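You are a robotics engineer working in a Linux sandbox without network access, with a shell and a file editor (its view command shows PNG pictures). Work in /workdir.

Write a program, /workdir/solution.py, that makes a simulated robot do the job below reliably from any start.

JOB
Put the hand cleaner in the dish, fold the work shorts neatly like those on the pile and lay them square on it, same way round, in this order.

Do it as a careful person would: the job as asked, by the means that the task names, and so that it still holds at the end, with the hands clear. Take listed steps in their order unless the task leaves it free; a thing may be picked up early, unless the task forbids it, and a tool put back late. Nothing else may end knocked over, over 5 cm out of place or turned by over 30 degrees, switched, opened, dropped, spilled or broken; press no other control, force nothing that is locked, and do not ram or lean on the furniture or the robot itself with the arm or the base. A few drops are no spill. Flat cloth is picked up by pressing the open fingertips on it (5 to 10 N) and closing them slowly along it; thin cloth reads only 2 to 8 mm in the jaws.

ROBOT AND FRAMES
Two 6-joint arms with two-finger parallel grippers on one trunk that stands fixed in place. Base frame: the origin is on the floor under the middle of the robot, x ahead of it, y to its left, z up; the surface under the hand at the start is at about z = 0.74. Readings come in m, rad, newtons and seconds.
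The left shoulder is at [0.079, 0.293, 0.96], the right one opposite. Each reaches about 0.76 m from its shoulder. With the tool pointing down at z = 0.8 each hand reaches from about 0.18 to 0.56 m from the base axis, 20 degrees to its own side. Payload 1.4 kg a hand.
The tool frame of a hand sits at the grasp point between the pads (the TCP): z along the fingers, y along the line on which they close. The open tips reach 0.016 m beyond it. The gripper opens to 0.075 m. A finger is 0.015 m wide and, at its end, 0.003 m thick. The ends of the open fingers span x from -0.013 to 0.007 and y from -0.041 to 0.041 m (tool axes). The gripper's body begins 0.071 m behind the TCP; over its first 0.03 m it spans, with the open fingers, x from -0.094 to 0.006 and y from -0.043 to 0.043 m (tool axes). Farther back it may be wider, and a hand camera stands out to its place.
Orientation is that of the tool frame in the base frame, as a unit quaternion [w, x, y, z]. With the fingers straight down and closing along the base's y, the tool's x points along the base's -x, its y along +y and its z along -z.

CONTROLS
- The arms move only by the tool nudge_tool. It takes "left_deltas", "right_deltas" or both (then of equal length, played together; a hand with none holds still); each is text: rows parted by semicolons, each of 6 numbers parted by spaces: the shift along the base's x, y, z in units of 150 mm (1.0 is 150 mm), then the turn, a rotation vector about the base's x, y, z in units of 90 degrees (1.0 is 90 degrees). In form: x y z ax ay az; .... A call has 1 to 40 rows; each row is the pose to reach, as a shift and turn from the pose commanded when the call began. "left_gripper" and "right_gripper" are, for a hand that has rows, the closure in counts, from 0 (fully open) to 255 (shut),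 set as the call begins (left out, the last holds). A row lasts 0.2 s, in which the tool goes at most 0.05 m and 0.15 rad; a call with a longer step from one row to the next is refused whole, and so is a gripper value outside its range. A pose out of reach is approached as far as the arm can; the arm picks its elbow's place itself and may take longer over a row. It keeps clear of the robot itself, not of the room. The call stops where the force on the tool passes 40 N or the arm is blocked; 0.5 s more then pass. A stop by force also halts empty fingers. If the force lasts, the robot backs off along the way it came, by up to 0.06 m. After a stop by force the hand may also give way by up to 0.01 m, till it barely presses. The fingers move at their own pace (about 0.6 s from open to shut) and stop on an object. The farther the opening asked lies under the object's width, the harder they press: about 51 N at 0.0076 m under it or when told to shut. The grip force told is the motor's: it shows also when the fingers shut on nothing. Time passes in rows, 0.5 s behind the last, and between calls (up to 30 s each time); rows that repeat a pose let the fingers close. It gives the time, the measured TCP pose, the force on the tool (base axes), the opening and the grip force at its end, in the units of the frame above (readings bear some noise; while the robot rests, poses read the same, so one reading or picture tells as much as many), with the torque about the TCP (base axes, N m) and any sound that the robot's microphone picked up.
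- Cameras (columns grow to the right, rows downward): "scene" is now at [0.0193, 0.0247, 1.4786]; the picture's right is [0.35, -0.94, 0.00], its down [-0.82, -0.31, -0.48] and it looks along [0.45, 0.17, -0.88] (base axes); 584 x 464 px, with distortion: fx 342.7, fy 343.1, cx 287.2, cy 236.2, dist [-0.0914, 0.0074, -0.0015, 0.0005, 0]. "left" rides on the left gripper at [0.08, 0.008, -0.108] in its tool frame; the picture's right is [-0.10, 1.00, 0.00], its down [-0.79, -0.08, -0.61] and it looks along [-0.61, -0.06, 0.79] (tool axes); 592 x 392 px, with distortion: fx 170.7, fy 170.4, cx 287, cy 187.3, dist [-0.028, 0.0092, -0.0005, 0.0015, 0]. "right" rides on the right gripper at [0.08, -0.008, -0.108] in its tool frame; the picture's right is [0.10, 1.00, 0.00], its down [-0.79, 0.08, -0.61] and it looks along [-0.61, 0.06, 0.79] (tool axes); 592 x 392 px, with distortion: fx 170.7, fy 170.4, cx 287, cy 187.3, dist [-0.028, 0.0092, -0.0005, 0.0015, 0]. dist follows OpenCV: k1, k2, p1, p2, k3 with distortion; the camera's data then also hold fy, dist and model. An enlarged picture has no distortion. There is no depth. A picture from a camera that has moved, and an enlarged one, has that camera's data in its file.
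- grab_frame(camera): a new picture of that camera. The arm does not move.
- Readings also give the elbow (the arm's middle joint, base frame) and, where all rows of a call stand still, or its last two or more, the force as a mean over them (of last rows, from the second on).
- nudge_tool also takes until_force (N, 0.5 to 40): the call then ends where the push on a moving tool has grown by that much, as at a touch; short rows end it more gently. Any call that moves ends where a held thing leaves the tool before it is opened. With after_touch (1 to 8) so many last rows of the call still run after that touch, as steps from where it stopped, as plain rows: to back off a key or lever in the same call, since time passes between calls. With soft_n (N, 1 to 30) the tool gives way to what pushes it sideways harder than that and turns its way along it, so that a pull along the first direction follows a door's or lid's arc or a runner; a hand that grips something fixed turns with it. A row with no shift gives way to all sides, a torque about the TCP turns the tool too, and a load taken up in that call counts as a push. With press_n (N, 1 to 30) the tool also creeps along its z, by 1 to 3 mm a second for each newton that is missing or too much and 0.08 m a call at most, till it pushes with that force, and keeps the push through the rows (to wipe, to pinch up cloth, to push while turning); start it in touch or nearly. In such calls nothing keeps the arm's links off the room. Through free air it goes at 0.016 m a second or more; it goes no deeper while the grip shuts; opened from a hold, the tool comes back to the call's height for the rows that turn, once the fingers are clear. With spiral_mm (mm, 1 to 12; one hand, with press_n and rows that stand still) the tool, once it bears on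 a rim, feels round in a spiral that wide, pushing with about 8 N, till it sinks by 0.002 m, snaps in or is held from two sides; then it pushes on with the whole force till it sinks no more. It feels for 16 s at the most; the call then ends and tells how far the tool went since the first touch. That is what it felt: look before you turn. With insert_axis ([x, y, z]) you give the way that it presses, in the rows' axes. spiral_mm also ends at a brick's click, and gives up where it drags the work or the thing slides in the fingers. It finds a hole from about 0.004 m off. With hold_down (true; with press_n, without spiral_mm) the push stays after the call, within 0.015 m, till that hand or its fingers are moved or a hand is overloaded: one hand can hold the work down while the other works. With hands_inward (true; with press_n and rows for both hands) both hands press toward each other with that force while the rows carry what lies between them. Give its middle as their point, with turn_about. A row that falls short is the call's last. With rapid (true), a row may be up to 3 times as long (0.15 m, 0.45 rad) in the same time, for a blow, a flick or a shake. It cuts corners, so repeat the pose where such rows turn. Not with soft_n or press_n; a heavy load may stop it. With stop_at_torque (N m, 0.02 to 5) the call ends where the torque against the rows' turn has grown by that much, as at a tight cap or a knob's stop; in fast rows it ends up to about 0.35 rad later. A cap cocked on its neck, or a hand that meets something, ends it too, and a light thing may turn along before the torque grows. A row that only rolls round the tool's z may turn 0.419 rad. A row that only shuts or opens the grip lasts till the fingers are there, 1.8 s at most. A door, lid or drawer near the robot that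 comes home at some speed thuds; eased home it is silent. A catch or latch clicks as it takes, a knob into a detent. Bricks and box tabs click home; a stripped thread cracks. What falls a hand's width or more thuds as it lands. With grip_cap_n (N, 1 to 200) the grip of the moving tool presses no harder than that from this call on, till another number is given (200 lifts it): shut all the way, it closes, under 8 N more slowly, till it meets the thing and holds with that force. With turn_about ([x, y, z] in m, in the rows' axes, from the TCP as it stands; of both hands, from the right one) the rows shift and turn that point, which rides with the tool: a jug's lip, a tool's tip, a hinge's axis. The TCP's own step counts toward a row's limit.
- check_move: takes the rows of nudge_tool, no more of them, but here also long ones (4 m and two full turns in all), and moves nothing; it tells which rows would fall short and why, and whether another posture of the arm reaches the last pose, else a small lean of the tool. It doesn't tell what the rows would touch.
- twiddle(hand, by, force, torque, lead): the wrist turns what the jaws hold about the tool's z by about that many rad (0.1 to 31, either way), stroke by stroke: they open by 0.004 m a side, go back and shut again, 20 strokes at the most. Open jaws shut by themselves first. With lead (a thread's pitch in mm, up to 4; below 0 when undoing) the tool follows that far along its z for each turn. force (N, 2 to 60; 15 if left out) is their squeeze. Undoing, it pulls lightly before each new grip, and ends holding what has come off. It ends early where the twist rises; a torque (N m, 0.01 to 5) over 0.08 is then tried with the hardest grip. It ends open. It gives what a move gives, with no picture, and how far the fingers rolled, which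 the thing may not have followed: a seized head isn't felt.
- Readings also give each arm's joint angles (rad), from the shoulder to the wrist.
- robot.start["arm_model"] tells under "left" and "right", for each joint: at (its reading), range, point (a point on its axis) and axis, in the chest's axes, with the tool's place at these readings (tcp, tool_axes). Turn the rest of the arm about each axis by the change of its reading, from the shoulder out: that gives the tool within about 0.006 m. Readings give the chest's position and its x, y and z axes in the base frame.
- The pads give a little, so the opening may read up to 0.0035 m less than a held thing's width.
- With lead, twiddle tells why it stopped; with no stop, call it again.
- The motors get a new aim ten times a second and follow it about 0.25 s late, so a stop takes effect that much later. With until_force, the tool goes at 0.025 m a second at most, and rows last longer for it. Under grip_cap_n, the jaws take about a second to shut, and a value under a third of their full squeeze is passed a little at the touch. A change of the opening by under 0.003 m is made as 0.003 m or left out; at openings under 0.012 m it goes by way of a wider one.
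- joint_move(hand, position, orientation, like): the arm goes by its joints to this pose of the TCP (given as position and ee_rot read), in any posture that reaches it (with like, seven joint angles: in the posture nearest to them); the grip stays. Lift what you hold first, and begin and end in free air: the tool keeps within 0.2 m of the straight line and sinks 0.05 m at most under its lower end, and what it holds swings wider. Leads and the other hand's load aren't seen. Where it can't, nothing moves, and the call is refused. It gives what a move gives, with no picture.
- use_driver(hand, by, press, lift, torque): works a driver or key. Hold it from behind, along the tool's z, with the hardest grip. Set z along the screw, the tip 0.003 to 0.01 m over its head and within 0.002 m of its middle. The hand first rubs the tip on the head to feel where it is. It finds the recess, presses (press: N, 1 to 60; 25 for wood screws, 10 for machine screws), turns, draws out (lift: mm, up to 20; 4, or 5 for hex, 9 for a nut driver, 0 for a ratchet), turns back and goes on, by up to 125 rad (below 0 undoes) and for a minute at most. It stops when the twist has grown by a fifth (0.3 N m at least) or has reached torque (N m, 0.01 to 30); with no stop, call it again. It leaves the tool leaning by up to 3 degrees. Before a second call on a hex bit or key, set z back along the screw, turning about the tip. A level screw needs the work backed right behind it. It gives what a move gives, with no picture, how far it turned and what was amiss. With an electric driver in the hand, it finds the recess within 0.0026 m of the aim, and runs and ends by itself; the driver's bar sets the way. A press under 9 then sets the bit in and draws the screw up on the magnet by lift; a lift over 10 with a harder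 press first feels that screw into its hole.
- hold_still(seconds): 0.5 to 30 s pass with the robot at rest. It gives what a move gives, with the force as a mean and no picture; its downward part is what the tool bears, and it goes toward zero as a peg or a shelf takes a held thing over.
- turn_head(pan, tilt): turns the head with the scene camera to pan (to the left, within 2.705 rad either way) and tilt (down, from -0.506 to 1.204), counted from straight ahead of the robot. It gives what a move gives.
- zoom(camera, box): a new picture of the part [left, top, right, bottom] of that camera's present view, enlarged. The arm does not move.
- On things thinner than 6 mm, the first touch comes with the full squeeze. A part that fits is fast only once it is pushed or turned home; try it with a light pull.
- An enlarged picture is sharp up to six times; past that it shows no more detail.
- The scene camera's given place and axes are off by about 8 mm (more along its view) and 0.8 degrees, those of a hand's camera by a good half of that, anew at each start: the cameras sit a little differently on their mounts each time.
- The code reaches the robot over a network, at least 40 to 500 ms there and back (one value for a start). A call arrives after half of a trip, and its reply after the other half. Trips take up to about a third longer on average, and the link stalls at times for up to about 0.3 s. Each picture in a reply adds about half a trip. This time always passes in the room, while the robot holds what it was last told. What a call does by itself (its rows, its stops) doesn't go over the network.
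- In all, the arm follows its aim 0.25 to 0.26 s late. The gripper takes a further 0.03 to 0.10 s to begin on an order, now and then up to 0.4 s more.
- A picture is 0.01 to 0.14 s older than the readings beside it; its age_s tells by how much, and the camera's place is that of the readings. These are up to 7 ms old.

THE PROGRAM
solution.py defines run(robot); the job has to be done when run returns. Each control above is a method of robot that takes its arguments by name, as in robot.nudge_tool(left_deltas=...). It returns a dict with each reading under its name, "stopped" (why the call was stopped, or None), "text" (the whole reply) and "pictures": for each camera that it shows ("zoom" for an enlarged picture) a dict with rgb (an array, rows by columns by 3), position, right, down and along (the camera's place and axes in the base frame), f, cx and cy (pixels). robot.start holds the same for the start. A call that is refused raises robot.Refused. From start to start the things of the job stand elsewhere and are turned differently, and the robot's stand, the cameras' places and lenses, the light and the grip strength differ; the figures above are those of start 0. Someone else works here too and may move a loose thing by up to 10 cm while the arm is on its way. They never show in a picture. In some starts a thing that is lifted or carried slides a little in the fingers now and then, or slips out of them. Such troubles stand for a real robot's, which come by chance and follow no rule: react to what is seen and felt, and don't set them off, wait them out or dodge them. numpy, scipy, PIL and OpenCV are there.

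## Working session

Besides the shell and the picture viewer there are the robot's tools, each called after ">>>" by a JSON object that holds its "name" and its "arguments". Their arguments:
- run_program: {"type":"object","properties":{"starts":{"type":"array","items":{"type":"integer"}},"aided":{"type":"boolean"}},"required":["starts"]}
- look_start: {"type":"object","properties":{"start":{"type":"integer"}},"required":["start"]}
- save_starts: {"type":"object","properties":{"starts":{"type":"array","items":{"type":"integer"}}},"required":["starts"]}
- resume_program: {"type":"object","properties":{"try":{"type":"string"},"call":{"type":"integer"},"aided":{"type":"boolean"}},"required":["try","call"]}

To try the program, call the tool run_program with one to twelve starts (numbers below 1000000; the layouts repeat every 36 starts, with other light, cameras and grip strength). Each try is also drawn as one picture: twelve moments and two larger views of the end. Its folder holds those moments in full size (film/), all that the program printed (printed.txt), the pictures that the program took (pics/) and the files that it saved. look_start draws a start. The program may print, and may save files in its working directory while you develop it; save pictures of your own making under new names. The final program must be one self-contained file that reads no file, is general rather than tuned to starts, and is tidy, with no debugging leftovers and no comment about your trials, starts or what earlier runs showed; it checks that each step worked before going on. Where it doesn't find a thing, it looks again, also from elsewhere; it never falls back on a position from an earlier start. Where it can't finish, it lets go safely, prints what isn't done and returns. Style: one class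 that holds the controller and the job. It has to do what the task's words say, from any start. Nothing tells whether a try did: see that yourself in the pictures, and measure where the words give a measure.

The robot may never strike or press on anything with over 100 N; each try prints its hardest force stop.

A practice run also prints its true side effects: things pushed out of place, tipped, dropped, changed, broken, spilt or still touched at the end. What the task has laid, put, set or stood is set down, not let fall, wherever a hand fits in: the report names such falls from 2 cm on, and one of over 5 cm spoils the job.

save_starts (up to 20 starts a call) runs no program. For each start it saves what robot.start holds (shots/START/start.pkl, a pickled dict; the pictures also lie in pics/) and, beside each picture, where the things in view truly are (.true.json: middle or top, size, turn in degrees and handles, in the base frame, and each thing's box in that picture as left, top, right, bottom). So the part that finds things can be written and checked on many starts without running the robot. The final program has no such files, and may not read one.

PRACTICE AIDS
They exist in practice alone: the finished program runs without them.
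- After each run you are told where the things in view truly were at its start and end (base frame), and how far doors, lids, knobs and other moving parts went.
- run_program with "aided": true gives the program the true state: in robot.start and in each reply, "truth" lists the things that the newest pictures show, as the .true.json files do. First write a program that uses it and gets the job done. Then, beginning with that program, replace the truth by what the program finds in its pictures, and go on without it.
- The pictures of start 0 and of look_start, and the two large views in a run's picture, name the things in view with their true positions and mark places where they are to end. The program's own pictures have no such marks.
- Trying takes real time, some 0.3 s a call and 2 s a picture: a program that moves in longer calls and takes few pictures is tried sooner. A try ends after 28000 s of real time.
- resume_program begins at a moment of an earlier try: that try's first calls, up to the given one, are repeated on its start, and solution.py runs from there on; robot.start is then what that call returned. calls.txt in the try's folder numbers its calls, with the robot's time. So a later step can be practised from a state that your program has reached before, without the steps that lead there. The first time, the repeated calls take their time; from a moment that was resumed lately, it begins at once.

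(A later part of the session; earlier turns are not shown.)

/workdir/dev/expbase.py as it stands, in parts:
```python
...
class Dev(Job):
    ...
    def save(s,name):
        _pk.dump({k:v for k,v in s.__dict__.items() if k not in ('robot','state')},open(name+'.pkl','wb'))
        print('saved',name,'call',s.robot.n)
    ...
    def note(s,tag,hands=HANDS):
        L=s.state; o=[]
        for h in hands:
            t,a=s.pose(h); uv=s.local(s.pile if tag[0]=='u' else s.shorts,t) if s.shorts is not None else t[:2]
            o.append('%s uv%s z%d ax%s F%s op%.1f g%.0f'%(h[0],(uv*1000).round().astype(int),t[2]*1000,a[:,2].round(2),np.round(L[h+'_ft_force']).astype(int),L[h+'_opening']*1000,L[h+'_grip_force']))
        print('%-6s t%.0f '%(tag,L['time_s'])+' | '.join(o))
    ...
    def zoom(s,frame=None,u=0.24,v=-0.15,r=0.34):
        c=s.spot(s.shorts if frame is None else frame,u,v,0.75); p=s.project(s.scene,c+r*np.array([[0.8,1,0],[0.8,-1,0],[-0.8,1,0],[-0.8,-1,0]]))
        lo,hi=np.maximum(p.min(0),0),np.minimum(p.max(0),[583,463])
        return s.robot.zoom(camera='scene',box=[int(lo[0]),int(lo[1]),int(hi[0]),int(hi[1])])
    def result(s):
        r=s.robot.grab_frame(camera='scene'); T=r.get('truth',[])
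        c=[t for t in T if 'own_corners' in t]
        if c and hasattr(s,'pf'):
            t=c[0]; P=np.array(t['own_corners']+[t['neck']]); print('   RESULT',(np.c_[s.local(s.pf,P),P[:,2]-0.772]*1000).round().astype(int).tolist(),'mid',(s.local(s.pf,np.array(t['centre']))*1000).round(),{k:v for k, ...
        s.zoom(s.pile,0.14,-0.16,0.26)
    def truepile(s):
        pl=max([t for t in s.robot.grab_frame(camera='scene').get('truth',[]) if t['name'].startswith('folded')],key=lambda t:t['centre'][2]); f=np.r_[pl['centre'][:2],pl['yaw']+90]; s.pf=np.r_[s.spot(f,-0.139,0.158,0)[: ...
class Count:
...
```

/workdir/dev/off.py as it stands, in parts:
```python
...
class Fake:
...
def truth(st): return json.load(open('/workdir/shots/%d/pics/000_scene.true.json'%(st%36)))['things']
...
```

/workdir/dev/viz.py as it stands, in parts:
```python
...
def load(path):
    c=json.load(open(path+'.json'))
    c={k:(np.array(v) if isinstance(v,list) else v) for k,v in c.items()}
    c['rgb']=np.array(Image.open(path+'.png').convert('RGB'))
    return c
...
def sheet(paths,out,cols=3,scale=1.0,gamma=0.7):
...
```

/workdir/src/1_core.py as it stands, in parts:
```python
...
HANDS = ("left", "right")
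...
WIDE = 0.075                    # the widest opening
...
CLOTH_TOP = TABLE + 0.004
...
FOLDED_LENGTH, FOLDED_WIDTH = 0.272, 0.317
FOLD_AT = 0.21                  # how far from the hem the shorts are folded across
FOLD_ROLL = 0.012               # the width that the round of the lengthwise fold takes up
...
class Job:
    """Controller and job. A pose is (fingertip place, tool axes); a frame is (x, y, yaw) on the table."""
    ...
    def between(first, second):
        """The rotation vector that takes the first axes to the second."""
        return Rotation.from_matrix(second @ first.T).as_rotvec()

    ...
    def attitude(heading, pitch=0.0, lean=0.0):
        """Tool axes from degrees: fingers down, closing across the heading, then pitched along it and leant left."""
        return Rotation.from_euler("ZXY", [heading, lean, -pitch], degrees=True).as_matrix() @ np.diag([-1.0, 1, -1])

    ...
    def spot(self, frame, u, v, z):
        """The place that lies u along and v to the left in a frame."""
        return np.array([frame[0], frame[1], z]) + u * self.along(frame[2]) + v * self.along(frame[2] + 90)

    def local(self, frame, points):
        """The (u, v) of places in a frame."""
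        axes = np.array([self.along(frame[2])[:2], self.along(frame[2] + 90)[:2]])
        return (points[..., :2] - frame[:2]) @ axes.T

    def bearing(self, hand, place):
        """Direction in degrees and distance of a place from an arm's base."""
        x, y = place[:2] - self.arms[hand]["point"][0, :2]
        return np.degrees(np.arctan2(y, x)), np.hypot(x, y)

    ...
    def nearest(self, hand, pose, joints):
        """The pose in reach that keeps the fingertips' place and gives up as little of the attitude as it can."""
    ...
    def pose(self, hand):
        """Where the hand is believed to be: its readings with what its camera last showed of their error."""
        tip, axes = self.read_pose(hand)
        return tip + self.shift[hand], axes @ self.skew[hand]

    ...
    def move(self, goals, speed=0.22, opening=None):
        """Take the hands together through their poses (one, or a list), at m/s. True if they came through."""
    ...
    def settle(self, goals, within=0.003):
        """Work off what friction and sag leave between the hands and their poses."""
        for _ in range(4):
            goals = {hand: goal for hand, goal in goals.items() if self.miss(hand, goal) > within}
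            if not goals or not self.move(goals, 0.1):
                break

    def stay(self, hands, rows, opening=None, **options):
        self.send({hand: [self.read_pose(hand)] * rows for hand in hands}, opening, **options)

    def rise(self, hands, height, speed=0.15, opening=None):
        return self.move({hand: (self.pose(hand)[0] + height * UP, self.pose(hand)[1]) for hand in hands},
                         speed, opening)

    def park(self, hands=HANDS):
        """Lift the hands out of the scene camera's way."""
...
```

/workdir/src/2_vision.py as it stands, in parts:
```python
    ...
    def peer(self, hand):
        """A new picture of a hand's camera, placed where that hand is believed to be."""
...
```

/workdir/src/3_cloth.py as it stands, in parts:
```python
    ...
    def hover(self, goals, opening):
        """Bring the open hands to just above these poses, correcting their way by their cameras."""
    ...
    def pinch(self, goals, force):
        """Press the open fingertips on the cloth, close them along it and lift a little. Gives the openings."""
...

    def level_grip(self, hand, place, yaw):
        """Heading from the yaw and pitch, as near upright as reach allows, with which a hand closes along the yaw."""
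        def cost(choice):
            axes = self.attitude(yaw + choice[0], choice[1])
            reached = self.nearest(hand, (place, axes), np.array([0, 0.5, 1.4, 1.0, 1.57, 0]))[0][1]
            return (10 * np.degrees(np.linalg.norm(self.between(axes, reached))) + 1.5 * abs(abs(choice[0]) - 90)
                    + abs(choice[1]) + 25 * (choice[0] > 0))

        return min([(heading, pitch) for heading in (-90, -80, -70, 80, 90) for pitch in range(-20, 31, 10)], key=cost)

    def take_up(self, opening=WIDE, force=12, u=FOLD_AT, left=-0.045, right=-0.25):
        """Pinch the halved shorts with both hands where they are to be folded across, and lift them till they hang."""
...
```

```bash
cd /workdir; cat dev/expbase.py; cat dev/e4.py; cat dev/build.sh; cat dev/viz.py; cat dev/z.py; cat dev/off.py
```

```text
import pickle as _pk, time as _tm
class Dev(Job):
    def __init__(s, robot, load=None):
        if load:
            s.__dict__.update(_pk.load(open(load,'rb'))); s.robot=robot; s.state=robot.start
        else:
            Job.__init__(s, robot)
    def save(s,name):
        _pk.dump({k:v for k,v in s.__dict__.items() if k not in ('robot','state')},open(name+'.pkl','wb'))
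        print('saved',name,'call',s.robot.n)
    def send(s,*a,**k):
        Job.send(s,*a,**k)
        for l in s.state['text'].split('\n'):
            if not l.startswith(('time_s','left_','right_','chest','head pan','left joints','right joints','hardest press','stops so far')): print('   !',l[:170])
    def note(s,tag,hands=HANDS):
        L=s.state; o=[]
        for h in hands:
            t,a=s.pose(h); uv=s.local(s.pile if tag[0]=='u' else s.shorts,t) if s.shorts is not None else t[:2]
            o.append('%s uv%s z%d ax%s F%s op%.1f g%.0f'%(h[0],(uv*1000).round().astype(int),t[2]*1000,a[:,2].round(2),np.round(L[h+'_ft_force']).astype(int),L[h+'_opening']*1000,L[h+'_grip_force']))
        print('%-6s t%.0f '%(tag,L['time_s'])+' | '.join(o))
    def locate(s,hand,view=None):
        s.fit_report=None; ok=Job.locate(s,hand,view)
        if s.fit_report: x,f,n=s.fit_report; print('   locate',hand,ok,np.degrees(x[:3]).round(1),(x[3:]*1000).round().astype(int),'%.2f'%f,n,'shift',(s.shift[hand]*1000).round().astype(int))
        else: print('   locate',hand,'no edges')
        return ok
    def cloth(s,r=None):
        r=r or s.robot.grab_frame(camera='scene')
        for t in r.get('truth',[]):
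            if 'own_corners' in t:
                if not hasattr(s,'tf'):
                    C=np.array(t['own_corners'])[:,:2]; h=(C[0]+C[1])/2; w=(C[2]+C[3])/2; s.tf=np.r_[h,np.degrees(np.arctan2(*(w-h)[::-1]))]
                    continue
                P=np.array(t['own_corners']+[t['neck']]); print('   cloth',(np.c_[s.local(s.tf,P),P[:,2]-0.74]*1000).round().astype(int).tolist(),t['top_z'],t['lies_open'])
    def key(s,starts):
        for k,i in enumerate(starts):
            if np.allclose(_pk.load(open('/workdir/shots/%d/start.pkl'%(i%36),'rb'))['left_position'],s.robot.start['left_position'],atol=2e-3): return k
    def zoom(s,frame=None,u=0.24,v=-0.15,r=0.34):
        c=s.spot(s.shorts if frame is None else frame,u,v,0.75); p=s.project(s.scene,c+r*np.array([[0.8,1,0],[0.8,-1,0],[-0.8,1,0],[-0.8,-1,0]]))
        lo,hi=np.maximum(p.min(0),0),np.minimum(p.max(0),[583,463])
        return s.robot.zoom(camera='scene',box=[int(lo[0]),int(lo[1]),int(hi[0]),int(hi[1])])
    def result(s):
        r=s.robot.grab_frame(camera='scene'); T=r.get('truth',[])
        c=[t for t in T if 'own_corners' in t]
        if c and hasattr(s,'pf'):
            t=c[0]; P=np.array(t['own_corners']+[t['neck']]); print('   RESULT',(np.c_[s.local(s.pf,P),P[:,2]-0.772]*1000).round().astype(int).tolist(),'mid',(s.local(s.pf,np.array(t['centre']))*1000).round(),{k:v for k,v in t.items() if k in('size','top_z','yaw','lies_open')})
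        s.zoom(s.pile,0.14,-0.16,0.26)
    def truepile(s):
        pl=max([t for t in s.robot.grab_frame(camera='scene').get('truth',[]) if t['name'].startswith('folded')],key=lambda t:t['centre'][2]); f=np.r_[pl['centre'][:2],pl['yaw']+90]; s.pf=np.r_[s.spot(f,-0.139,0.158,0)[:2],f[2]]
class Count:
    def __init__(s,r,n=0): s.r=r; s.start=r.start; s.Refused=r.Refused; s.n=n
    def __getattr__(s,k):
        f=getattr(s.r,k)
        def g(**kw):
            s.n+=1; return f(**kw)
        return g
np.set_printoptions(precision=3,suppress=True)
def run(robot):
    s=Dev(Count(robot)); s.cloth(robot.start); s.survey()
    print('jar',s.put_jar_in_dish()); s.truepile(); s.save('jar')
    s.flip_half(); c=s.find_halved_shorts(); print('crease',(np.polyval(c,[0,0.2,0.48])*1000).round()); s.cloth(s.zoom()); s.save('half')
    s.take_up(); s.save('held'); s.lay(); s.save('laid')
    s.stay(HANDS,2,0.03); s.rise(HANDS,0.08)
    s.move({'left':(np.array([0.38,0.1,0.95]),s.attitude(-50,20)),'right':(s.pose('right')[0]+[0.1,0.03,0.08],s.attitude(0.5*s.headings['right'],10))}); s.park(); s.result()
#!/bin/bash
cd /workdir; cat src/[1-8]_*.py dev/expbase.py dev/$1.py > solution.py; python -m py_compile solution.py && echo built
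import numpy as np, cv2, json
from PIL import Image
def load(path):
    c=json.load(open(path+'.json'))
    c={k:(np.array(v) if isinstance(v,list) else v) for k,v in c.items()}
    c['rgb']=np.array(Image.open(path+'.png').convert('RGB'))
    return c
def proj(c,P):
    d=np.asarray(P,float)-c['position']
    z=d@c['along']; x=d@c['right']/z; y=d@c['down']/z
    if 'dist' in c:
        k1,k2,p1,p2,k3=c['dist']; r2=x*x+y*y; g=1+k1*r2+k2*r2**2+k3*r2**3
        x,y=x*g+2*p1*x*y+p2*(r2+2*x*x), y*g+p1*(r2+2*y*y)+2*p2*x*y
    return np.stack([c['f']*x+c['cx'], c.get('fy',c['f'])*y+c['cy']],-1)
def ray(c,uv):
    uv=np.asarray(uv,float).reshape(-1,1,2)
    K=np.array([[c['f'],0,c['cx']],[0,c.get('fy',c['f']),c['cy']],[0,0,1]])
    n=cv2.undistortPoints(uv,K,np.array(c.get('dist',np.zeros(5)),float)).reshape(-1,2)
    return n[:,:1]*c['right']+n[:,1:]*c['down']+c['along']
def back(c,uv,z):
    r=ray(c,uv); return c['position']+r*((z-c['position'][2])/r[:,2:])
def top(c,z=0.744,x=(0.1,1.0),y=(-0.65,0.8),res=0.00125,grid=True,gamma=0.7):
    X,Y=np.meshgrid(np.arange(x[1],x[0],-res),np.arange(y[1],y[0],-res),indexing='ij')
    uv=proj(c,np.stack([X,Y,np.full_like(X,z)],-1)).astype(np.float32)
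    im=cv2.remap(c['rgb'],uv[...,0],uv[...,1],cv2.INTER_LINEAR)
    im=(255*(im/255.)**gamma).astype(np.uint8)
    if grid:
        for gx in np.arange(np.ceil(x[0]*10),x[1]*10)/10:
            r=int(round((x[1]-gx)/res)); im[min(r,len(im)-1),::4]=(255,0,0); cv2.putText(im,'%.1f'%gx,(2,r-2),0,0.4,(255,255,0))
        for gy in np.arange(np.ceil(y[0]*10),y[1]*10)/10:
            r=int(round((y[1]-gy)/res)); im[::4,min(r,im.shape[1]-1)]=(255,0,0); cv2.putText(im,'%.1f'%gy,(r+2,12),0,0.4,(255,255,0))
    return im
def sheet(paths,out,cols=3,scale=1.0,gamma=0.7):
    ims=[(255*(np.array(Image.open(p).convert('RGB'))/255.)**gamma).astype(np.uint8) if isinstance(p,str) else p for p in paths]
    ims=[cv2.resize(i,None,fx=scale,fy=scale,interpolation=cv2.INTER_AREA) for i in ims]
    h=max(i.shape[0] for i in ims); w=max(i.shape[1] for i in ims)
    W=np.zeros((h*((len(ims)+cols-1)//cols),w*cols,3),np.uint8)
    for j,i in enumerate(ims):
        W[h*(j//cols):h*(j//cols)+i.shape[0],w*(j%cols):w*(j%cols)+i.shape[1]]=i
    Image.fromarray(W).save(out)
import sys,glob,os; sys.path.insert(0,'/workdir/dev')
from viz import *
ds=sorted(glob.glob('/workdir/runs/%s*'%sys.argv[1]),key=os.path.getmtime); pat=sys.argv[2]; sel=sys.argv[3]
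ps=[]
for d in ds: ps+=eval('sorted(glob.glob(d+"/pics/*%s.png"))[%s]'%(pat,sel))
print([p[14:].replace('/pics','') for p in ps])
sheet(ps,'/workdir/pics/a.png',int(sys.argv[4]),float(sys.argv[5]))
import sys,glob,json,pickle,time; sys.path.insert(0,'/workdir/dev')
from viz import load,sheet,Image
exec(''.join(open(p).read() for p in sorted(glob.glob('/workdir/src/[1-9]_*.py'))))
class Fake:
    def __init__(s,st): s.start=pickle.load(open('/workdir/shots/%d/start.pkl'%(st%36),'rb')); s.pic=None
    def grab_frame(s,camera): return {'pictures':{camera:s.pic}}
def truth(st): return json.load(open('/workdir/shots/%d/pics/000_scene.true.json'%(st%36)))['things']
def setpose(j,hand,pic,opening):
    st=j.robot.start; c0=st['pictures'][hand]; s=j.state; j.state=st; t0,a0=j.read_pose(hand)
    M=lambda c:np.array([c['right'],c['down'],c['along']]).T
    ax=M(pic)@np.linalg.inv(M(c0))@a0; ax=Rotation.from_matrix(ax).as_matrix()
    tip=np.array(pic['position'])-ax@a0.T@(np.array(c0['position'])-t0)
    x,y,z,w=Rotation.from_matrix(ax).as_quat()
    j.state=dict(s,**{hand+'_position':tip-TIP*ax[:,2],hand+'_ee_rot':[w,x,y,z],hand+'_opening':opening}); j.robot.pic=pic
```

View /workdir/start0/pics/000_scene.png

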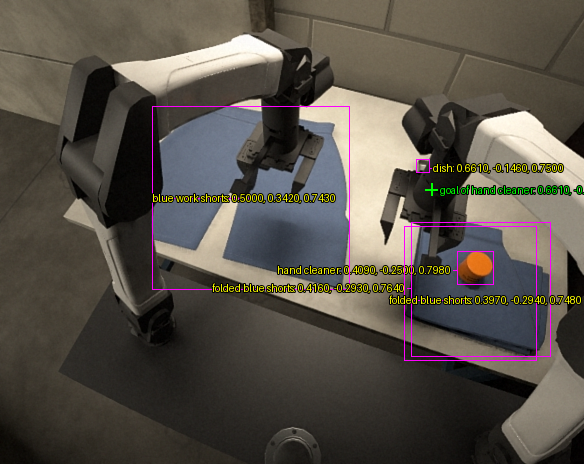

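```bash
cd /workdir; ls runs | tail -20; ls runs/027_start4 runs/027_start4/film runs/027_start4/pics; cat runs/027_start4/printed.txt; cat shots/4/pics/000_scene.true.json
```

```text
024_start31
024_start34
024_start4
024_start7
025_start17
025_start25
025_start31
025_start34
025_start4
025_start7
026_start1
026_start28
026_start31
026_start35
026_start5
026_start7
027_start17
027_start31
027_start35
027_start4
runs/027_start4:
calls.txt
film
film.png
half.pkl
held.pkl
jar.pkl
laid.pkl
pics
printed.txt
solution.py

runs/027_start4/film:
00_0s.png
01_10s.png
02_26s.png
03_37s.png
04_44s.png
05_56s.png
06_76s.png
07_86s.png
08_107s.png
09_120s.png
10_143s.png
11_144s.png

runs/027_start4/pics:
000_left.json
000_left.png
000_right.json
000_right.png
000_scene.json
000_scene.png
003_scene.json
003_scene.png
007_right.json
007_right.png
010_right.json
010_right.png
014_right.json
014_right.png
017_right.json
017_right.png
022_right.json
022_right.png
038_scene.json
038_scene.png
039_scene.json
039_scene.png
042_left.json
042_left.png
062_scene.json
062_scene.png
063_zoom.json
063_zoom.png
067_left.json
067_left.png
068_right.json
068_right.png
106_scene.json
106_scene.png
107_zoom.json
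107_zoom.png
   jar, dish [ 0.441 -0.209  0.744] [ 0.695 -0.117  0.744]
   dish seen [ 0.696 -0.122  0.753  0.028 -0.016  1.747] 0.8023661796690298 [0.031 0.001 0.008]
   height 0.020537467535219345
   height -0.0023205557952105105
   jar, dish [ 0.695 -0.117  0.744] [ 0.696 -0.118  0.744]
jar True
saved jar call 32
   locate left True [-0.8 -1.8 -1.3] [-7 12  2] 1.00 291 shift [-7 12  2]
shut   t63 l uv[ 56 293] z744 ax[ 0.01  0.03 -1.  ] F[-3 -3 11] op2.4 g8
again  t64 l uv[ 56 293] z744 ax[ 0.01  0.03 -1.  ] F[-3 -4 11] op1.8 g53
laid   t73 l uv[  37 -303] z771 ax[-0.    0.47 -0.88] F[ 4 -1  0] op1.8 g53
crease [ 7. 11. 15.]
   cloth [[-9, -300, 19], [-9, -343, 2], [465, -199, 5], [451, -168, 18], [447, -1, 3]] 0.776 0.52
saved half call 51
   right grip -80 -20
   locate left True [-2.4 -3.   0.7] [-5 -4  5] 0.95 244 shift [-11   8   7]
   locate right True [-2.2  1.9  2.3] [-3 -2 -2] 0.99 237 shift [-3 -2 -2]
hover  t91 l uv[212 -45] z763 ax[ 0.02 -0.17 -0.99] F[-4  1  1] op75.0 g0 | r uv[ 210 -249] z766 ax[-0.09  0.33 -0.94] F[-1  1  1] op75.0 g0
shut   t100 l uv[223 -44] z748 ax[ 0.07 -0.15 -0.99] F[-6  0 14] op9.2 g53 | r uv[ 228 -223] z748 ax[-0.07  0.47 -0.88] F[-2 -1 13] op7.0 g20
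again  t101 l uv[223 -44] z748 ax[ 0.06 -0.15 -0.99] F[-5  0 15] op9.2 g53 | r uv[ 229 -222] z748 ax[-0.07  0.47 -0.88] F[ 1  0 13] op6.1 g42
pinched t103 l uv[222 -44] z750 ax[ 0.06 -0.15 -0.99] F[2 0 2] op9.2 g53 | r uv[ 226 -224] z751 ax[-0.05  0.48 -0.88] F[10  6  4] op6.1 g43
saved held call 62
hung   t107 l uv[224 -42] z1047 ax[ 0.27 -0.17 -0.95] F[-6  0 -8] op8.7 g53 | r uv[ 218 -231] z1034 ax[ 0.41  0.33 -0.85] F[9 9 4] op6.1 g42
u290   t122 l uv[288 -34] z1048 ax[ 0.36 -0.89 -0.3 ] F[ 6 -9 -2] op8.5 g53 | r uv[ 290 -207] z1050 ax[ 0.42  0.03 -0.91] F[-3  5 -1] op6.0 g42
u36    t135 l uv[ 36 -32] z791 ax[ 0.01 -0.3  -0.95] F[0 6 5] op8.5 g52 | r uv[  40 -213] z787 ax[ 0.01 -0.01 -1.  ] F[ 2 -2  6] op5.8 g41
saved laid call 80
   RESULT [[169, -206, 1], [197, -260, 2], [245, -156, 4], [236, -122, 24], [249, 31, -11]] mid [110. -97.] {'top_z': 0.824, 'lies_open': 0.27}
{"time_s": 0.0, "things": [{"name": "hand cleaner", "centre": [0.424, -0.208, 0.798], "size": [0.055, 0.055, 0.052], "yaw": -90.0, "tilt": 0, "foot_top_z": [0.772, 0.824], "box": [368, 235, 395, 263]}, {"name": "dish", "top": [0.695, -0.129, 0.744], "size": [0.098, 0.088], "yaw": -79.0}, {"name": "blue work shorts", "centre": [0.515, 0.355, 0.743], "corners": [[0.297, 0.024, 0.746], [0.768, 0.171, 0.747], [0.744, 0.563, 0.751], [0.259, 0.657, 0.746]], "top_z": 0.758, "own_corners": [[0.259, 0.657, 0.746], [0.297, 0.024, 0.746], [0.768, 0.171, 0.747], [0.744, 0.563, 0.751]], "lies_open": 1.0, "neck": [0.757, 0.369, 0.742], "box": [90, 155, 285, 299]}, {"name": "folded blue shorts", "centre": [0.428, -0.252, 0.764], "size": [0.317, 0.278, 0.016], "yaw": -89.0, "tilt": 0, "foot_top_z": [0.756, 0.772], "box": [333, 213, 452, 309]}, {"name": "folded blue shorts", "centre": [0.409, -0.255, 0.748], "size":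 [0.317, 0.278, 0.016], "yaw": -92.0, "tilt": 0, "foot_top_z": [0.737, 0.758], "box": [331, 231, 445, 315]}, {"name": "dish", "centre": [0.695, -0.129, 0.75], "size": [0.11, 0.1, 0.02], "yaw": -79.0, "tilt": 0, "foot_top_z": [0.74, 0.76], "box": [325, 171, 365, 191]}]}
```

View /workdir/runs/027_start4/film.png

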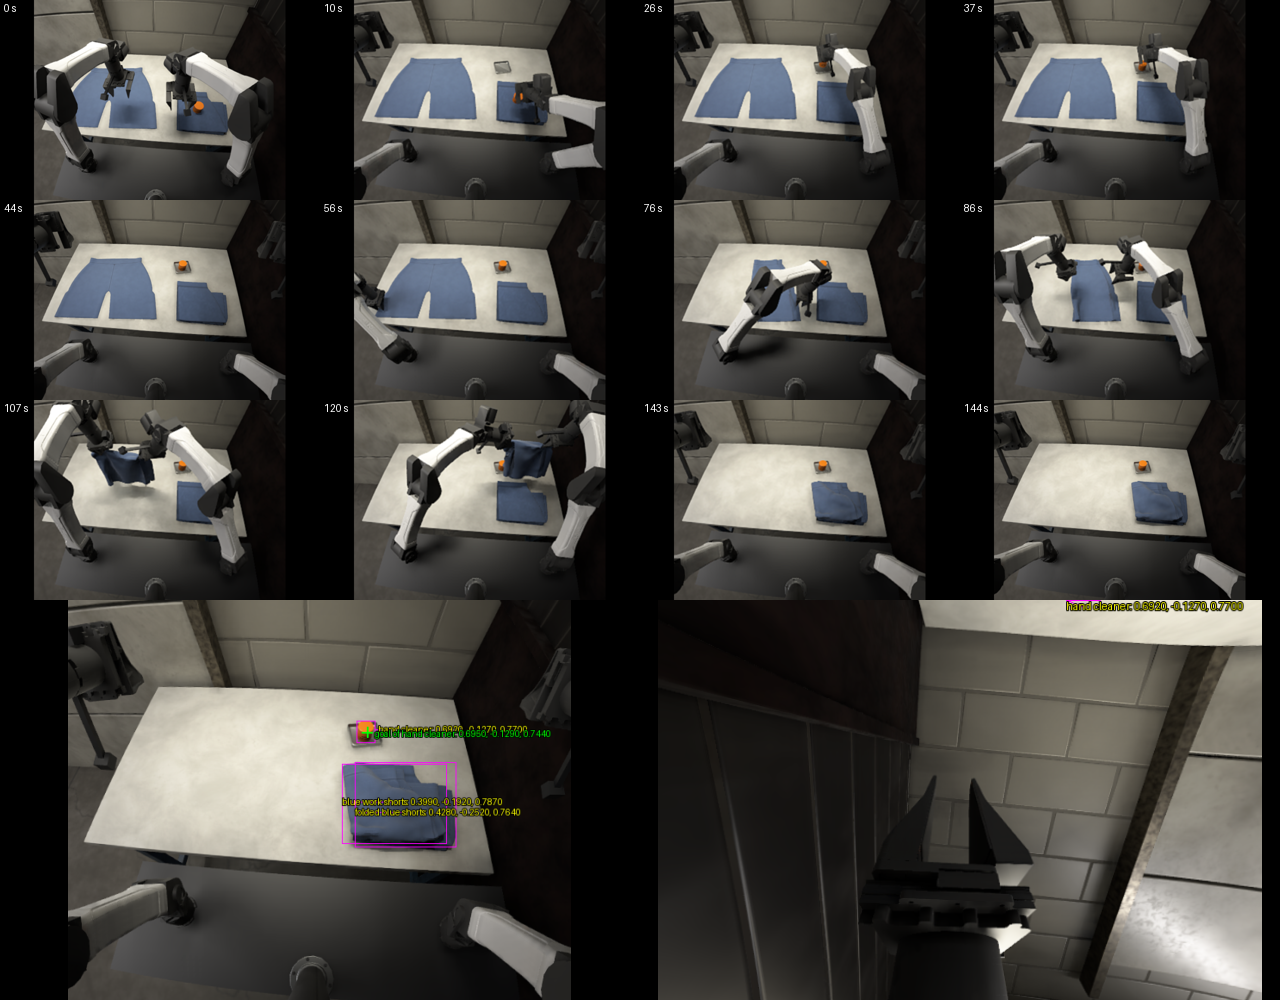

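View /workdir/runs/027_start4/pics/107_zoom.png

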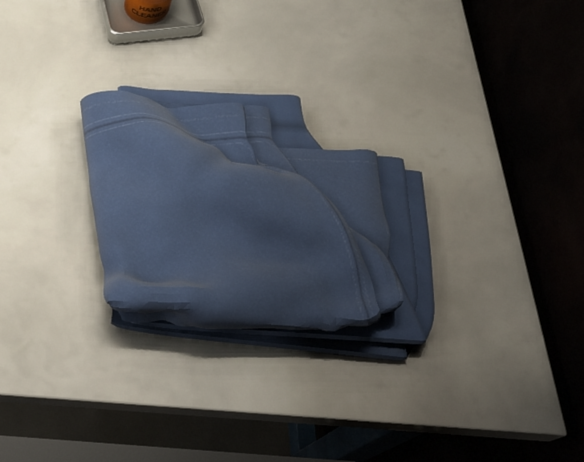

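```bash
cd /workdir; cat dev/k4.py; cat > dev/k5.py <<'E'
from off import *
def frames(j,st):
    T=truth(st); sh=[t for t in T if 'own_corners' in t][0]; C=np.array(sh['own_corners'])[:,:2]; h=(C[0]+C[1])/2; w=(C[2]+C[3])/2
    S=np.r_[h,np.degrees(np.arctan2(*(w-h)[::-1]))]
    pl=max([t for t in T if t['name'].startswith('folded')],key=lambda t:t['centre'][2]); f=np.r_[pl['centre'][:2],pl['yaw']+90]
    return S,np.r_[j.spot(f,-0.139,0.158,0)[:2],f[2]]
def dev(j,hand,place,axes):
    (t,a),q=j.nearest(hand,(place,axes),np.array([0,0.5,1.4,1.0,1.57,0]))
    return np.degrees(np.linalg.norm(j.between(axes,a)))
if __name__=='__main__':
  for st in range(36):
    j=Job(Fake(st))
    try: S,P=frames(j,st)
    except Exception as e: print(st,'no truth'); continue
    o='%2d S%s P%s '%(st,S.round(2),P.round(2))
    for h in (-90,90):
        g=j.spot(S,0.2,-0.265,0.745); e=j.spot(P,0.055,-0.255,0.785); f=j.spot(P,0.27,-0.255,1.03)
        o+='| %d: pick %2.0f end %2.0f %2.0f far %2.0f '%(h,dev(j,'right',g,j.attitude(S[2]+h)),dev(j,'right',e,j.attitude(P[2]+h)),dev(j,'right',e,j.attitude(P[2]+h,-15*np.sign(h))),dev(j,'right',f,j.attitude(P[2]+h,0,-60*np.sign(h))))
    e=j.spot(P,0.055,-0.035,0.785); o+='| left d %.2f end %2.0f'%(j.bearing('left',e)[1],dev(j,'left',e,j.attitude(P[2]-90)))
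    print(o)
E
cd dev; python k5.py
```

```text
from off import *
def err(j,h,p,hd,pi,le=0):
    q=np.array([-0.8 if h=='left' else 0,0.5,1.4,1.0,1.57,0]); A=j.attitude(hd,pi,le)
    pose,q=j.nearest(h,(p,A),q); pose,q=j.nearest(h,(p,A),q)
    return np.degrees(np.linalg.norm(j.between(pose[1],A)))
j=Job(Fake(0)); print(j.attitude(-90,20,40).round(2))
for st in (17,28,35,25,15,2,4,31,32,8):
    j=Job(Fake(st)); T=truth(st)
    pl=[t for t in T if t['name'].startswith('folded')]; pl=max(pl,key=lambda t:t['centre'][2]); f=np.r_[pl['centre'][:2],pl['yaw']+90]; pf=np.r_[j.spot(f,-0.139,0.158,0)[:2],f[2]]
    s='%2d '%st
    for u,z in ((0.26,1.04),(0.25,0.99),(0.18,0.91),(0.12,0.84),(0.06,0.79)):
        p=j.spot(pf,u,-0.025,z); o='none'
        for pi in range(0,60,5):
            L=[le for le in (0,15,30,45,60,75) if err(j,'left',p,pf[2]-90,pi,le)<1]
            if L: o='%2d/%2d'%(pi,L[0]); break
        s+=' d%.2f %s |'%(j.bearing('left',p)[1],o)
    p=j.spot(pf,0.26,-0.255,1.04)
    print(s,[int(err(j,'right',p,pf[2]-90,0,le)) for le in (0,30,45,60)],[int(err(j,'right',p,pf[2]+90,0,-le)) for le in (0,30,45,60)])
 0 S[0.26 0.32 4.25] P[ 0.27 -0.15  4.  ] | -90: pick 11 end  0  0 far  0 | 90: pick 15 end  0  0 far  0 | left d 0.54 end 15
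 1 S[0.23 0.28 2.75] P[ 0.22 -0.13  0.  ] | -90: pick  9 end  0  0 far  0 | 90: pick  2 end  0  0 far  0 | left d 0.51 end  8
 2 S[0.23 0.23 2.75] P[ 0.23 -0.19  2.  ] | -90: pick  5 end  0  0 far  0 | 90: pick  0 end  2  0 far  0 | left d 0.57 end 21
 3 S[0.23 0.23 2.75] P[ 0.22 -0.12  4.  ] | -90: pick  5 end  0  0 far  0 | 90: pick  0 end  0  0 far  0 | left d 0.51 end  7
 4 S[0.28 0.34 3.17] P[ 0.29 -0.1   1.  ] | -90: pick 15 end  0  0 far  0 | 90: pick 19 end  0  0 far  0 | left d 0.51 end  8
 5 S[0.22 0.22 7.56] P[ 0.17 -0.16  1.  ] | -90: pick  0 end  0  0 far  0 | 90: pick  0 end  0  1 far  0 | left d 0.52 end 10
 6 S[0.23 0.23 2.75] P[ 0.22 -0.16  0.  ] | -90: pick  5 end  0  0 far  0 | 90: pick  0 end  0  0 far  0 | left d 0.54 end 15
 7 S[0.18 0.18 2.75] P[ 0.19 -0.18 -3.  ] | -90: pick  2 end  0  0 far  0 | 90: pick  0 end  1  0 far  0 | left d 0.55 end 16
 8 S[0.23 0.23 2.75] P[ 0.23 -0.13  1.  ] | -90: pick  5 end  0  0 far  0 | 90: pick  0 end  0  0 far  0 | left d 0.52 end  9
 9 S[0.23 0.28 2.75] P[ 0.25 -0.11 -3.  ] | -90: pick  9 end  0  0 far  0 | 90: pick  2 end  0  0 far  0 | left d 0.51 end  7
10 S[0.28 0.32 4.13] P[ 0.28 -0.11  1.  ] | -90: pick 12 end  0  0 far  0 | 90: pick 18 end  0  0 far  0 | left d 0.52 end 10
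11 S[0.28 0.23 2.69] P[ 0.29 -0.12  2.  ] | -90: pick  2 end  0  0 far  0 | 90: pick  3 end  0  0 far  0 | left d 0.53 end 12
12 S[0.26 0.33 3.05] P[ 0.23 -0.11  3.  ] | -90: pick 12 end  0  0 far  0 | 90: pick 14 end  0  0 far  0 | left d 0.50 end  4
13 S[0.19 0.32 5.03] P[ 0.19 -0.12 -1.  ] | -90: pick 14 end  0  0 far  0 | 90: pick  5 end  0  0 far  0 | left d 0.49 end  4
14 S[0.23 0.23 2.75] P[ 0.22 -0.13  4.  ] | -90: pick  5 end  0  0 far  0 | 90: pick  0 end  0  0 far  0 | left d 0.51 end  7
15 S[0.18 0.18 2.75] P[ 0.19 -0.22 -1.  ] | -90: pick  2 end  0  0 far  0 | 90: pick  0 end 10  2 far  0 | left d 0.59 end 25
16 S[0.28 0.28 2.75] P[ 0.27 -0.13  3.  ] | -90: pick  6 end  0  0 far  0 | 90: pick 10 end  0  0 far  0 | left d 0.53 end 12
17 S[0.23 0.13 2.75] P[ 0.24 -0.24  0.  ] | -90: pick  0 end  0  0 far  0 | 90: pick  0 end  8  2 far  0 | left d 0.62 end 32
18 S[0.23 0.23 2.75] P[ 0.24 -0.12 -1.  ] | -90: pick  5 end  0  0 far  0 | 90: pick  0 end  0  0 far  0 | left d 0.51 end  8
19 S[0.23 0.23 2.75] P[ 0.23 -0.12  3.  ] | -90: pick  5 end  0  0 far  0 | 90: pick  0 end  0  0 far  0 | left d 0.51 end  8
20 S[0.18 0.23 2.75] P[ 0.17 -0.17  2.  ] | -90: pick  8 end  0  0 far  0 | 90: pick  0 end  4  0 far  0 | left d 0.53 end 13
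21 S[0.18 0.18 2.75] P[ 0.17 -0.18  3.  ] | -90: pick  2 end  0  0 far  0 | 90: pick  0 end  4  0 far  0 | left d 0.53 end 13
22 S[0.19 0.27 4.49] P[ 0.19 -0.15 -2.  ] | -90: pick 10 end  0  0 far  0 | 90: pick  0 end  0  0 far  0 | left d 0.52 end  9
23 S[0.23 0.18 2.75] P[ 0.23 -0.21  2.  ] | -90: pick  0 end  0  0 far  0 | 90: pick  0 end  5  0 far  0 | left d 0.59 end 24
24 S[0.28 0.23 2.69] P[ 0.28 -0.14  3.  ] | -90: pick  2 end  0  0 far  0 | 90: pick  3 end  0  0 far  0 | left d 0.55 end 15
25 S[0.28 0.18 2.69] P[ 0.27 -0.18  4.  ] | -90: pick  0 end  0  0 far  0 | 90: pick  0 end  0  0 far  0 | left d 0.57 end 21
26 S[0.23 0.18 2.75] P[ 0.24 -0.16 -1.  ] | -90: pick  0 end  0  0 far  0 | 90: pick  0 end  0  0 far  0 | left d 0.55 end 17
27 S[0.23 0.23 2.75] P[ 0.24 -0.14  1.  ] | -90: pick  5 end  0  0 far  0 | 90: pick  0 end  0  0 far  0 | left d 0.52 end 11
28 S[0.23 0.13 2.75] P[ 0.23 -0.24  1.  ] | -90: pick  0 end  0  0 far  0 | 90: pick  0 end  9  3 far  0 | left d 0.61 end 31
29 S[0.18 0.18 2.75] P[ 0.17 -0.21  6.  ] | -90: pick  2 end  0  0 far  0 | 90: pick  0 end 10  3 far  0 | left d 0.56 end 19
30 S[0.18 0.23 2.75] P[ 0.19 -0.12  3.  ] | -90: pick  8 end  0  0 far  0 | 90: pick  0 end  0  0 far  0 | left d 0.49 end  4
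31 S[0.18 0.32 5.15] P[ 0.2  -0.11 -4.  ] | -90: pick 14 end  0  0 far  0 | 90: pick  5 end  0  0 far  0 | left d 0.49 end  3
32 S[0.18 0.28 2.75] P[ 0.17 -0.12  1.  ] | -90: pick 12 end  0  0 far  0 | 90: pick  0 end  0  0 far  0 | left d 0.48 end  2
33 S[0.22 0.28 4.49] P[ 0.23 -0.14  1.  ] | -90: pick  8 end  0  0 far  0 | 90: pick  2 end  0  0 far  0 | left d 0.53 end 12
34 S[0.21 0.27 8.71] P[ 0.18 -0.13  0.  ] | -90: pick  5 end  0  0 far  0 | 90: pick  4 end  0  0 far  0 | left d 0.50 end  6
35 S[0.28 0.23 2.69] P[ 0.3  -0.15 -2.  ] | -90: pick  2 end  0  0 far  0 | 90: pick  3 end  0  0 far  0 | left d 0.56 end 19
```

```bash
cd /workdir; python - <<'E'
s=open('src/3_cloth.py').read()
i=s.index('    def level_grip')
s=s[:i]+'''    def take_up(self, opening=WIDE, force=12, u=FOLD_AT, left=-0.04, right=-0.262):
        """Pinch the halved shorts with both hands where they are to be folded across."""
        grips = {hand: (self.spot(self.shorts, u, v, CLOTH_TOP + 0.006), self.attitude(self.shorts[2] - 90, pitch))
                 for hand, v, pitch in (("left", left, 8), ("right", right, 0))}
        self.move({hand: [(np.array([0.38, 0.31 * side, 1.0]), self.attitude(-10, 25)),
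                          (grips[hand][0] + [0, 0.02 * side, 0.12], grips[hand][1])]
                   for hand, side in zip(HANDS, (1, -1))})
        self.hover(grips, opening)
        self.note("hover")
        self.grips = {hand: self.local(self.shorts, self.pose(hand)[0]) for hand in HANDS}
        openings = self.pinch(grips, force)
        self.note("pinched")
        return openings

    def span(self, frame, u, z, lean, pitches):
        """Poses for both hands that hold the fold taut across a frame."""
        return {hand: (self.spot(frame, u, self.grips[hand][1] + stretch, z), self.attitude(frame[2] - 90, pitch, lean))
                for hand, stretch, pitch in zip(HANDS, (0.003, -0.003), pitches)}

    def lay(self, path=((0.27, 1.05, 70), (0.265, 1.015, 70), (0.21, 0.955, 55), (0.14, 0.88, 35), (0.085, 0.822, 15), (0.05, 0.79, 0))):
        u = np.mean([grip[0] for grip in self.grips.values()])
        target = np.r_[self.spot(self.pile, 0, -0.004, 0)[:2], self.pile[2]]
        reach = self.bearing("left", self.spot(target, path[-1][0], self.grips["left"][1], 0))[1]
        pitch = np.interp(reach, [0.46, 0.62], [8, 35])
        for z, lean in ((0.88, 10), (1.05, 45)):
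            self.move(self.span(self.shorts, u, z, lean, (8, 0)), 0.15)
        self.note("hung")
        start, end = self.spot(self.shorts, u, 0, 0), self.spot(target, 0.18, 0, 0)
        for share in (0.5, 1):
            frame = np.r_[(start + share * (end - start))[:2], self.shorts[2] + share * (target[2] - self.shorts[2])]
            self.move(self.span(frame, 0, 1.05, 45 + 15 * share, (8 + share * (pitch - 8), 0)), 0.15)
        for u, z, lean in path:
            goal = self.span(target, u, z, lean, (pitch, np.interp(z, [0.8, 0.95], [12, 0])))
            self.move(goal, 0.1)
            if z in (path[0][1], path[-1][1]):
                self.settle(goal, 0.005)
            self.note("u%d" % (u * 1000))
            self.snap(u)
'''
open('src/3_cloth.py','w').write(s)
s=open('src/1_core.py').read()
s=s.replace("FOLD_AT = 0.21 ","FOLD_AT = 0.20 ")
open('src/1_core.py','w').write(s)
s=open('dev/expbase.py').read()
i=s.index('    def truepile'); k=s.index('class Count')
s=s[:i]+'''    def truepile(s,st):
        import json
        T=json.load(open('/workdir/shots/%d/pics/000_scene.true.json'%(st%36)))['things']
        pl=max([t for t in T if t['name'].startswith('folded')],key=lambda t:t['centre'][2]); f=np.r_[pl['centre'][:2],pl['yaw']+90]; s.pf=np.r_[s.spot(f,-0.139,0.158,0)[:2],f[2]]
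        print('   pile seen in true frame',(s.local(s.pf,s.pile)*1000).round(),round(s.pile[2]-s.pf[2],1))
    def snap(s,u): pass
'''+s[k:]
open('dev/expbase.py','w').write(s)
E
cat > dev/e5.py <<'E'
import os
class D(Dev):
    def snap(s,u):
        if u in (0.265,0.14,0.05):
            s.zoom(s.pile,0.2,-0.12,0.36)
        if u==0.05: s.peer('left'); s.peer('right')
def run(robot):
    s=D(Count(robot,51),load='/workdir/runs/027_start4/half.pkl'); s.truepile(4)
    s.take_up(); s.save('held'); s.lay(); s.save('laid')
    s.stay(HANDS,2,0.03); s.rise(HANDS,0.08)
    s.move({'left':(np.array([0.38,0.1,0.95]),s.attitude(-50,20)),'right':(s.pose('right')[0]+[0.1,0.03,0.08],s.attitude(-45,10))}); s.park(); s.result()
E
dev/build.sh e5; cat runs/027_start4/calls.txt | sed -n 45,56p | cut -c1-150
```

```text
built
45 70.5 s nudge_tool
46 72.8 s nudge_tool
47 74.2 s nudge_tool
48 75.6 s nudge_tool
49 79.6 s nudge_tool
50 79.9 s grab_frame
51 80.5 s zoom
52 85.6 s nudge_tool
53 87.3 s nudge_tool
54 87.7 s grab_frame
55 88.2 s grab_frame
56 90.1 s nudge_tool
```

>>> {"name": "resume_program", "arguments": {"try": "027_start4", "call": 51, "aided": true}}

```text
start 4: the program ran to its end; ended at 140 s after 37 calls; force stops 0; side effects: none; picture: runs/028_start4/film.png
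truly, at the start (base frame, m): hand cleaner middle [0.424, -0.208, 0.798], turned -90.0 degrees; dish top [0.695, -0.129, 0.744], turned -79.0 degrees; blue work shorts middle [0.515, 0.355, 0.743], its own corners (two of the hem, then the upper outer ends) [[0.259, 0.657, 0.746], [0.297, 0.024, 0.746], [0.768, 0.171, 0.747], [0.744, 0.563, 0.751]], the middle of its top edge [0.757, 0.369, 0.742], 100% lying open; folded blue shorts middle [0.428, -0.252, 0.764], turned -89.0 degrees; folded blue shorts middle [0.409, -0.255, 0.748], turned -92.0 degrees; dish middle [0.695, -0.129, 0.75], turned -79.0 degrees
truly, at the end (base frame, m): hand cleaner middle [0.692, -0.127, 0.77], turned -88.0 degrees; dish top [0.695, -0.129, 0.744], turned -79.0 degrees; blue work shorts middle [0.441, -0.225, 0.782], its own corners (two of the hem, then the upper outer ends) [[0.463, -0.335, 0.773], [0.478, -0.392, 0.773], [0.605, -0.271, 0.744], [0.587, -0.254, 0.786]], the middle of its top edge [0.584, -0.078, 0.774], 31% lying open; folded blue shorts middle [0.428, -0.252, 0.764], turned -89.0 degrees
   pile seen in true frame [-4.  8.] 0.7
   locate left True [-2.6 -3.3  0.9] [-6 -5  4] 0.97 241 shift [-13   8   6]
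   locate right True [-1.9  2.6  2.1] [ 0 -6 -2] 0.97 298 shift [ 0 -6 -2]
hover  t91 l uv[199 -40] z762 ax[ 0.01 -0.14 -0.99] F[-3  0  1] op75.0 g0 | r uv[ 200 -260] z763 ax[ 0.03  0.08 -1.  ] F[1 2 0] op75.0 g0
shut   t100 l uv[213 -39] z747 ax[ 0.06 -0.11 -0.99] F[-6  0 15] op7.0 g39 | r uv[ 216 -238] z745 ax[ 0.06  0.18 -0.98] F[ 5  3 13] op6.3 g15
again  t101 l uv[213 -39] z747 ax[ 0.06 -0.11 -0.99] F[-4  0 15] op6.9 g46 | r uv[ 216 -238] z745 ax[ 0.06  0.18 -0.98] F[-5 -4 14] op5.1 g45
pinched t102 l uv[213 -39] z749 ax[ 0.06 -0.11 -0.99] F[5 0 1] op6.9 g46 | r uv[ 216 -239] z749 ax[ 0.08  0.19 -0.98] F[7 5 5] op5.0 g44
saved held call 62
hung   t107 l uv[198 -41] z1046 ax[ 0.69 -0.09 -0.72] F[ 6 -4  2] op6.6 g45 | r uv[ 193 -262] z1041 ax[ 0.7   0.14 -0.71] F[4 9 3] op4.8 g44
u270   t114 l uv[267 -40] z1048 ax[ 0.91 -0.24 -0.32] F[-2  1 -3] op6.5 g44 | r uv[ 271 -266] z1049 ax[ 0.94  0.03 -0.34] F[-5  4 -2] op4.6 g43
u265   t116 l uv[267 -40] z1007 ax[ 0.91 -0.25 -0.33] F[-2  0 -2] op6.5 g44 | r uv[ 267 -267] z1018 ax[ 0.94  0.03 -0.34] F[0 2 1] op4.6 g43
u210   t118 l uv[212 -40] z959 ax[ 0.81 -0.26 -0.53] F[ 2 -4 -3] op6.5 g44 | r uv[ 214 -268] z960 ax[ 0.84  0.02 -0.55] F[6 2 0] op4.6 g43
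u140   t120 l uv[145 -44] z904 ax[ 0.59 -0.29 -0.76] F[ 0 -3  0] op6.5 g44 | r uv[ 143 -271] z887 ax[ 0.6  -0.08 -0.8 ] F[3 1 0] op4.5 g42
u85    t123 l uv[ 85 -41] z823 ax[ 0.26 -0.28 -0.92] F[-8 10 -2] op6.3 g43 | r uv[  83 -270] z821 ax[ 0.26 -0.19 -0.95] F[-4  3  0] op4.3 g41
u50    t128 l uv[ 52 -45] z790 ax[ 0.02 -0.31 -0.95] F[-2  5  6] op6.5 g43 | r uv[  55 -270] z790 ax[ 0.02 -0.22 -0.98] F[5 1 4] op4.6 g43
saved laid call 82
   RESULT [[173, -242, 1], [187, -299, 1], [316, -180, -28], [298, -163, 14], [298, 13, 2]] mid [ 152. -131.] {'top_z': 0.804, 'lies_open': 0.31}
```

```bash
cd /workdir; ls runs/028_start4/pics/*.png; python - <<'E'
import sys,glob; sys.path.insert(0,'dev')
from viz import *
p=sorted(glob.glob('runs/028_start4/pics/*.png'))
z=[q for q in p if 'zoom' in q][-4:]; l=[q for q in p if 'left' in q][-1]; r=[q for q in p if 'right' in q][-1]
sheet(z+[l,r],'pics/a.png',3,0.95)
E
```

```text
runs/028_start4/pics/065_zoom.png
runs/028_start4/pics/069_left.png
runs/028_start4/pics/070_right.png
runs/028_start4/pics/089_zoom.png
runs/028_start4/pics/093_zoom.png
runs/028_start4/pics/101_zoom.png
runs/028_start4/pics/102_left.png
runs/028_start4/pics/103_right.png
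runs/028_start4/pics/109_scene.png
runs/028_start4/pics/110_zoom.png
```

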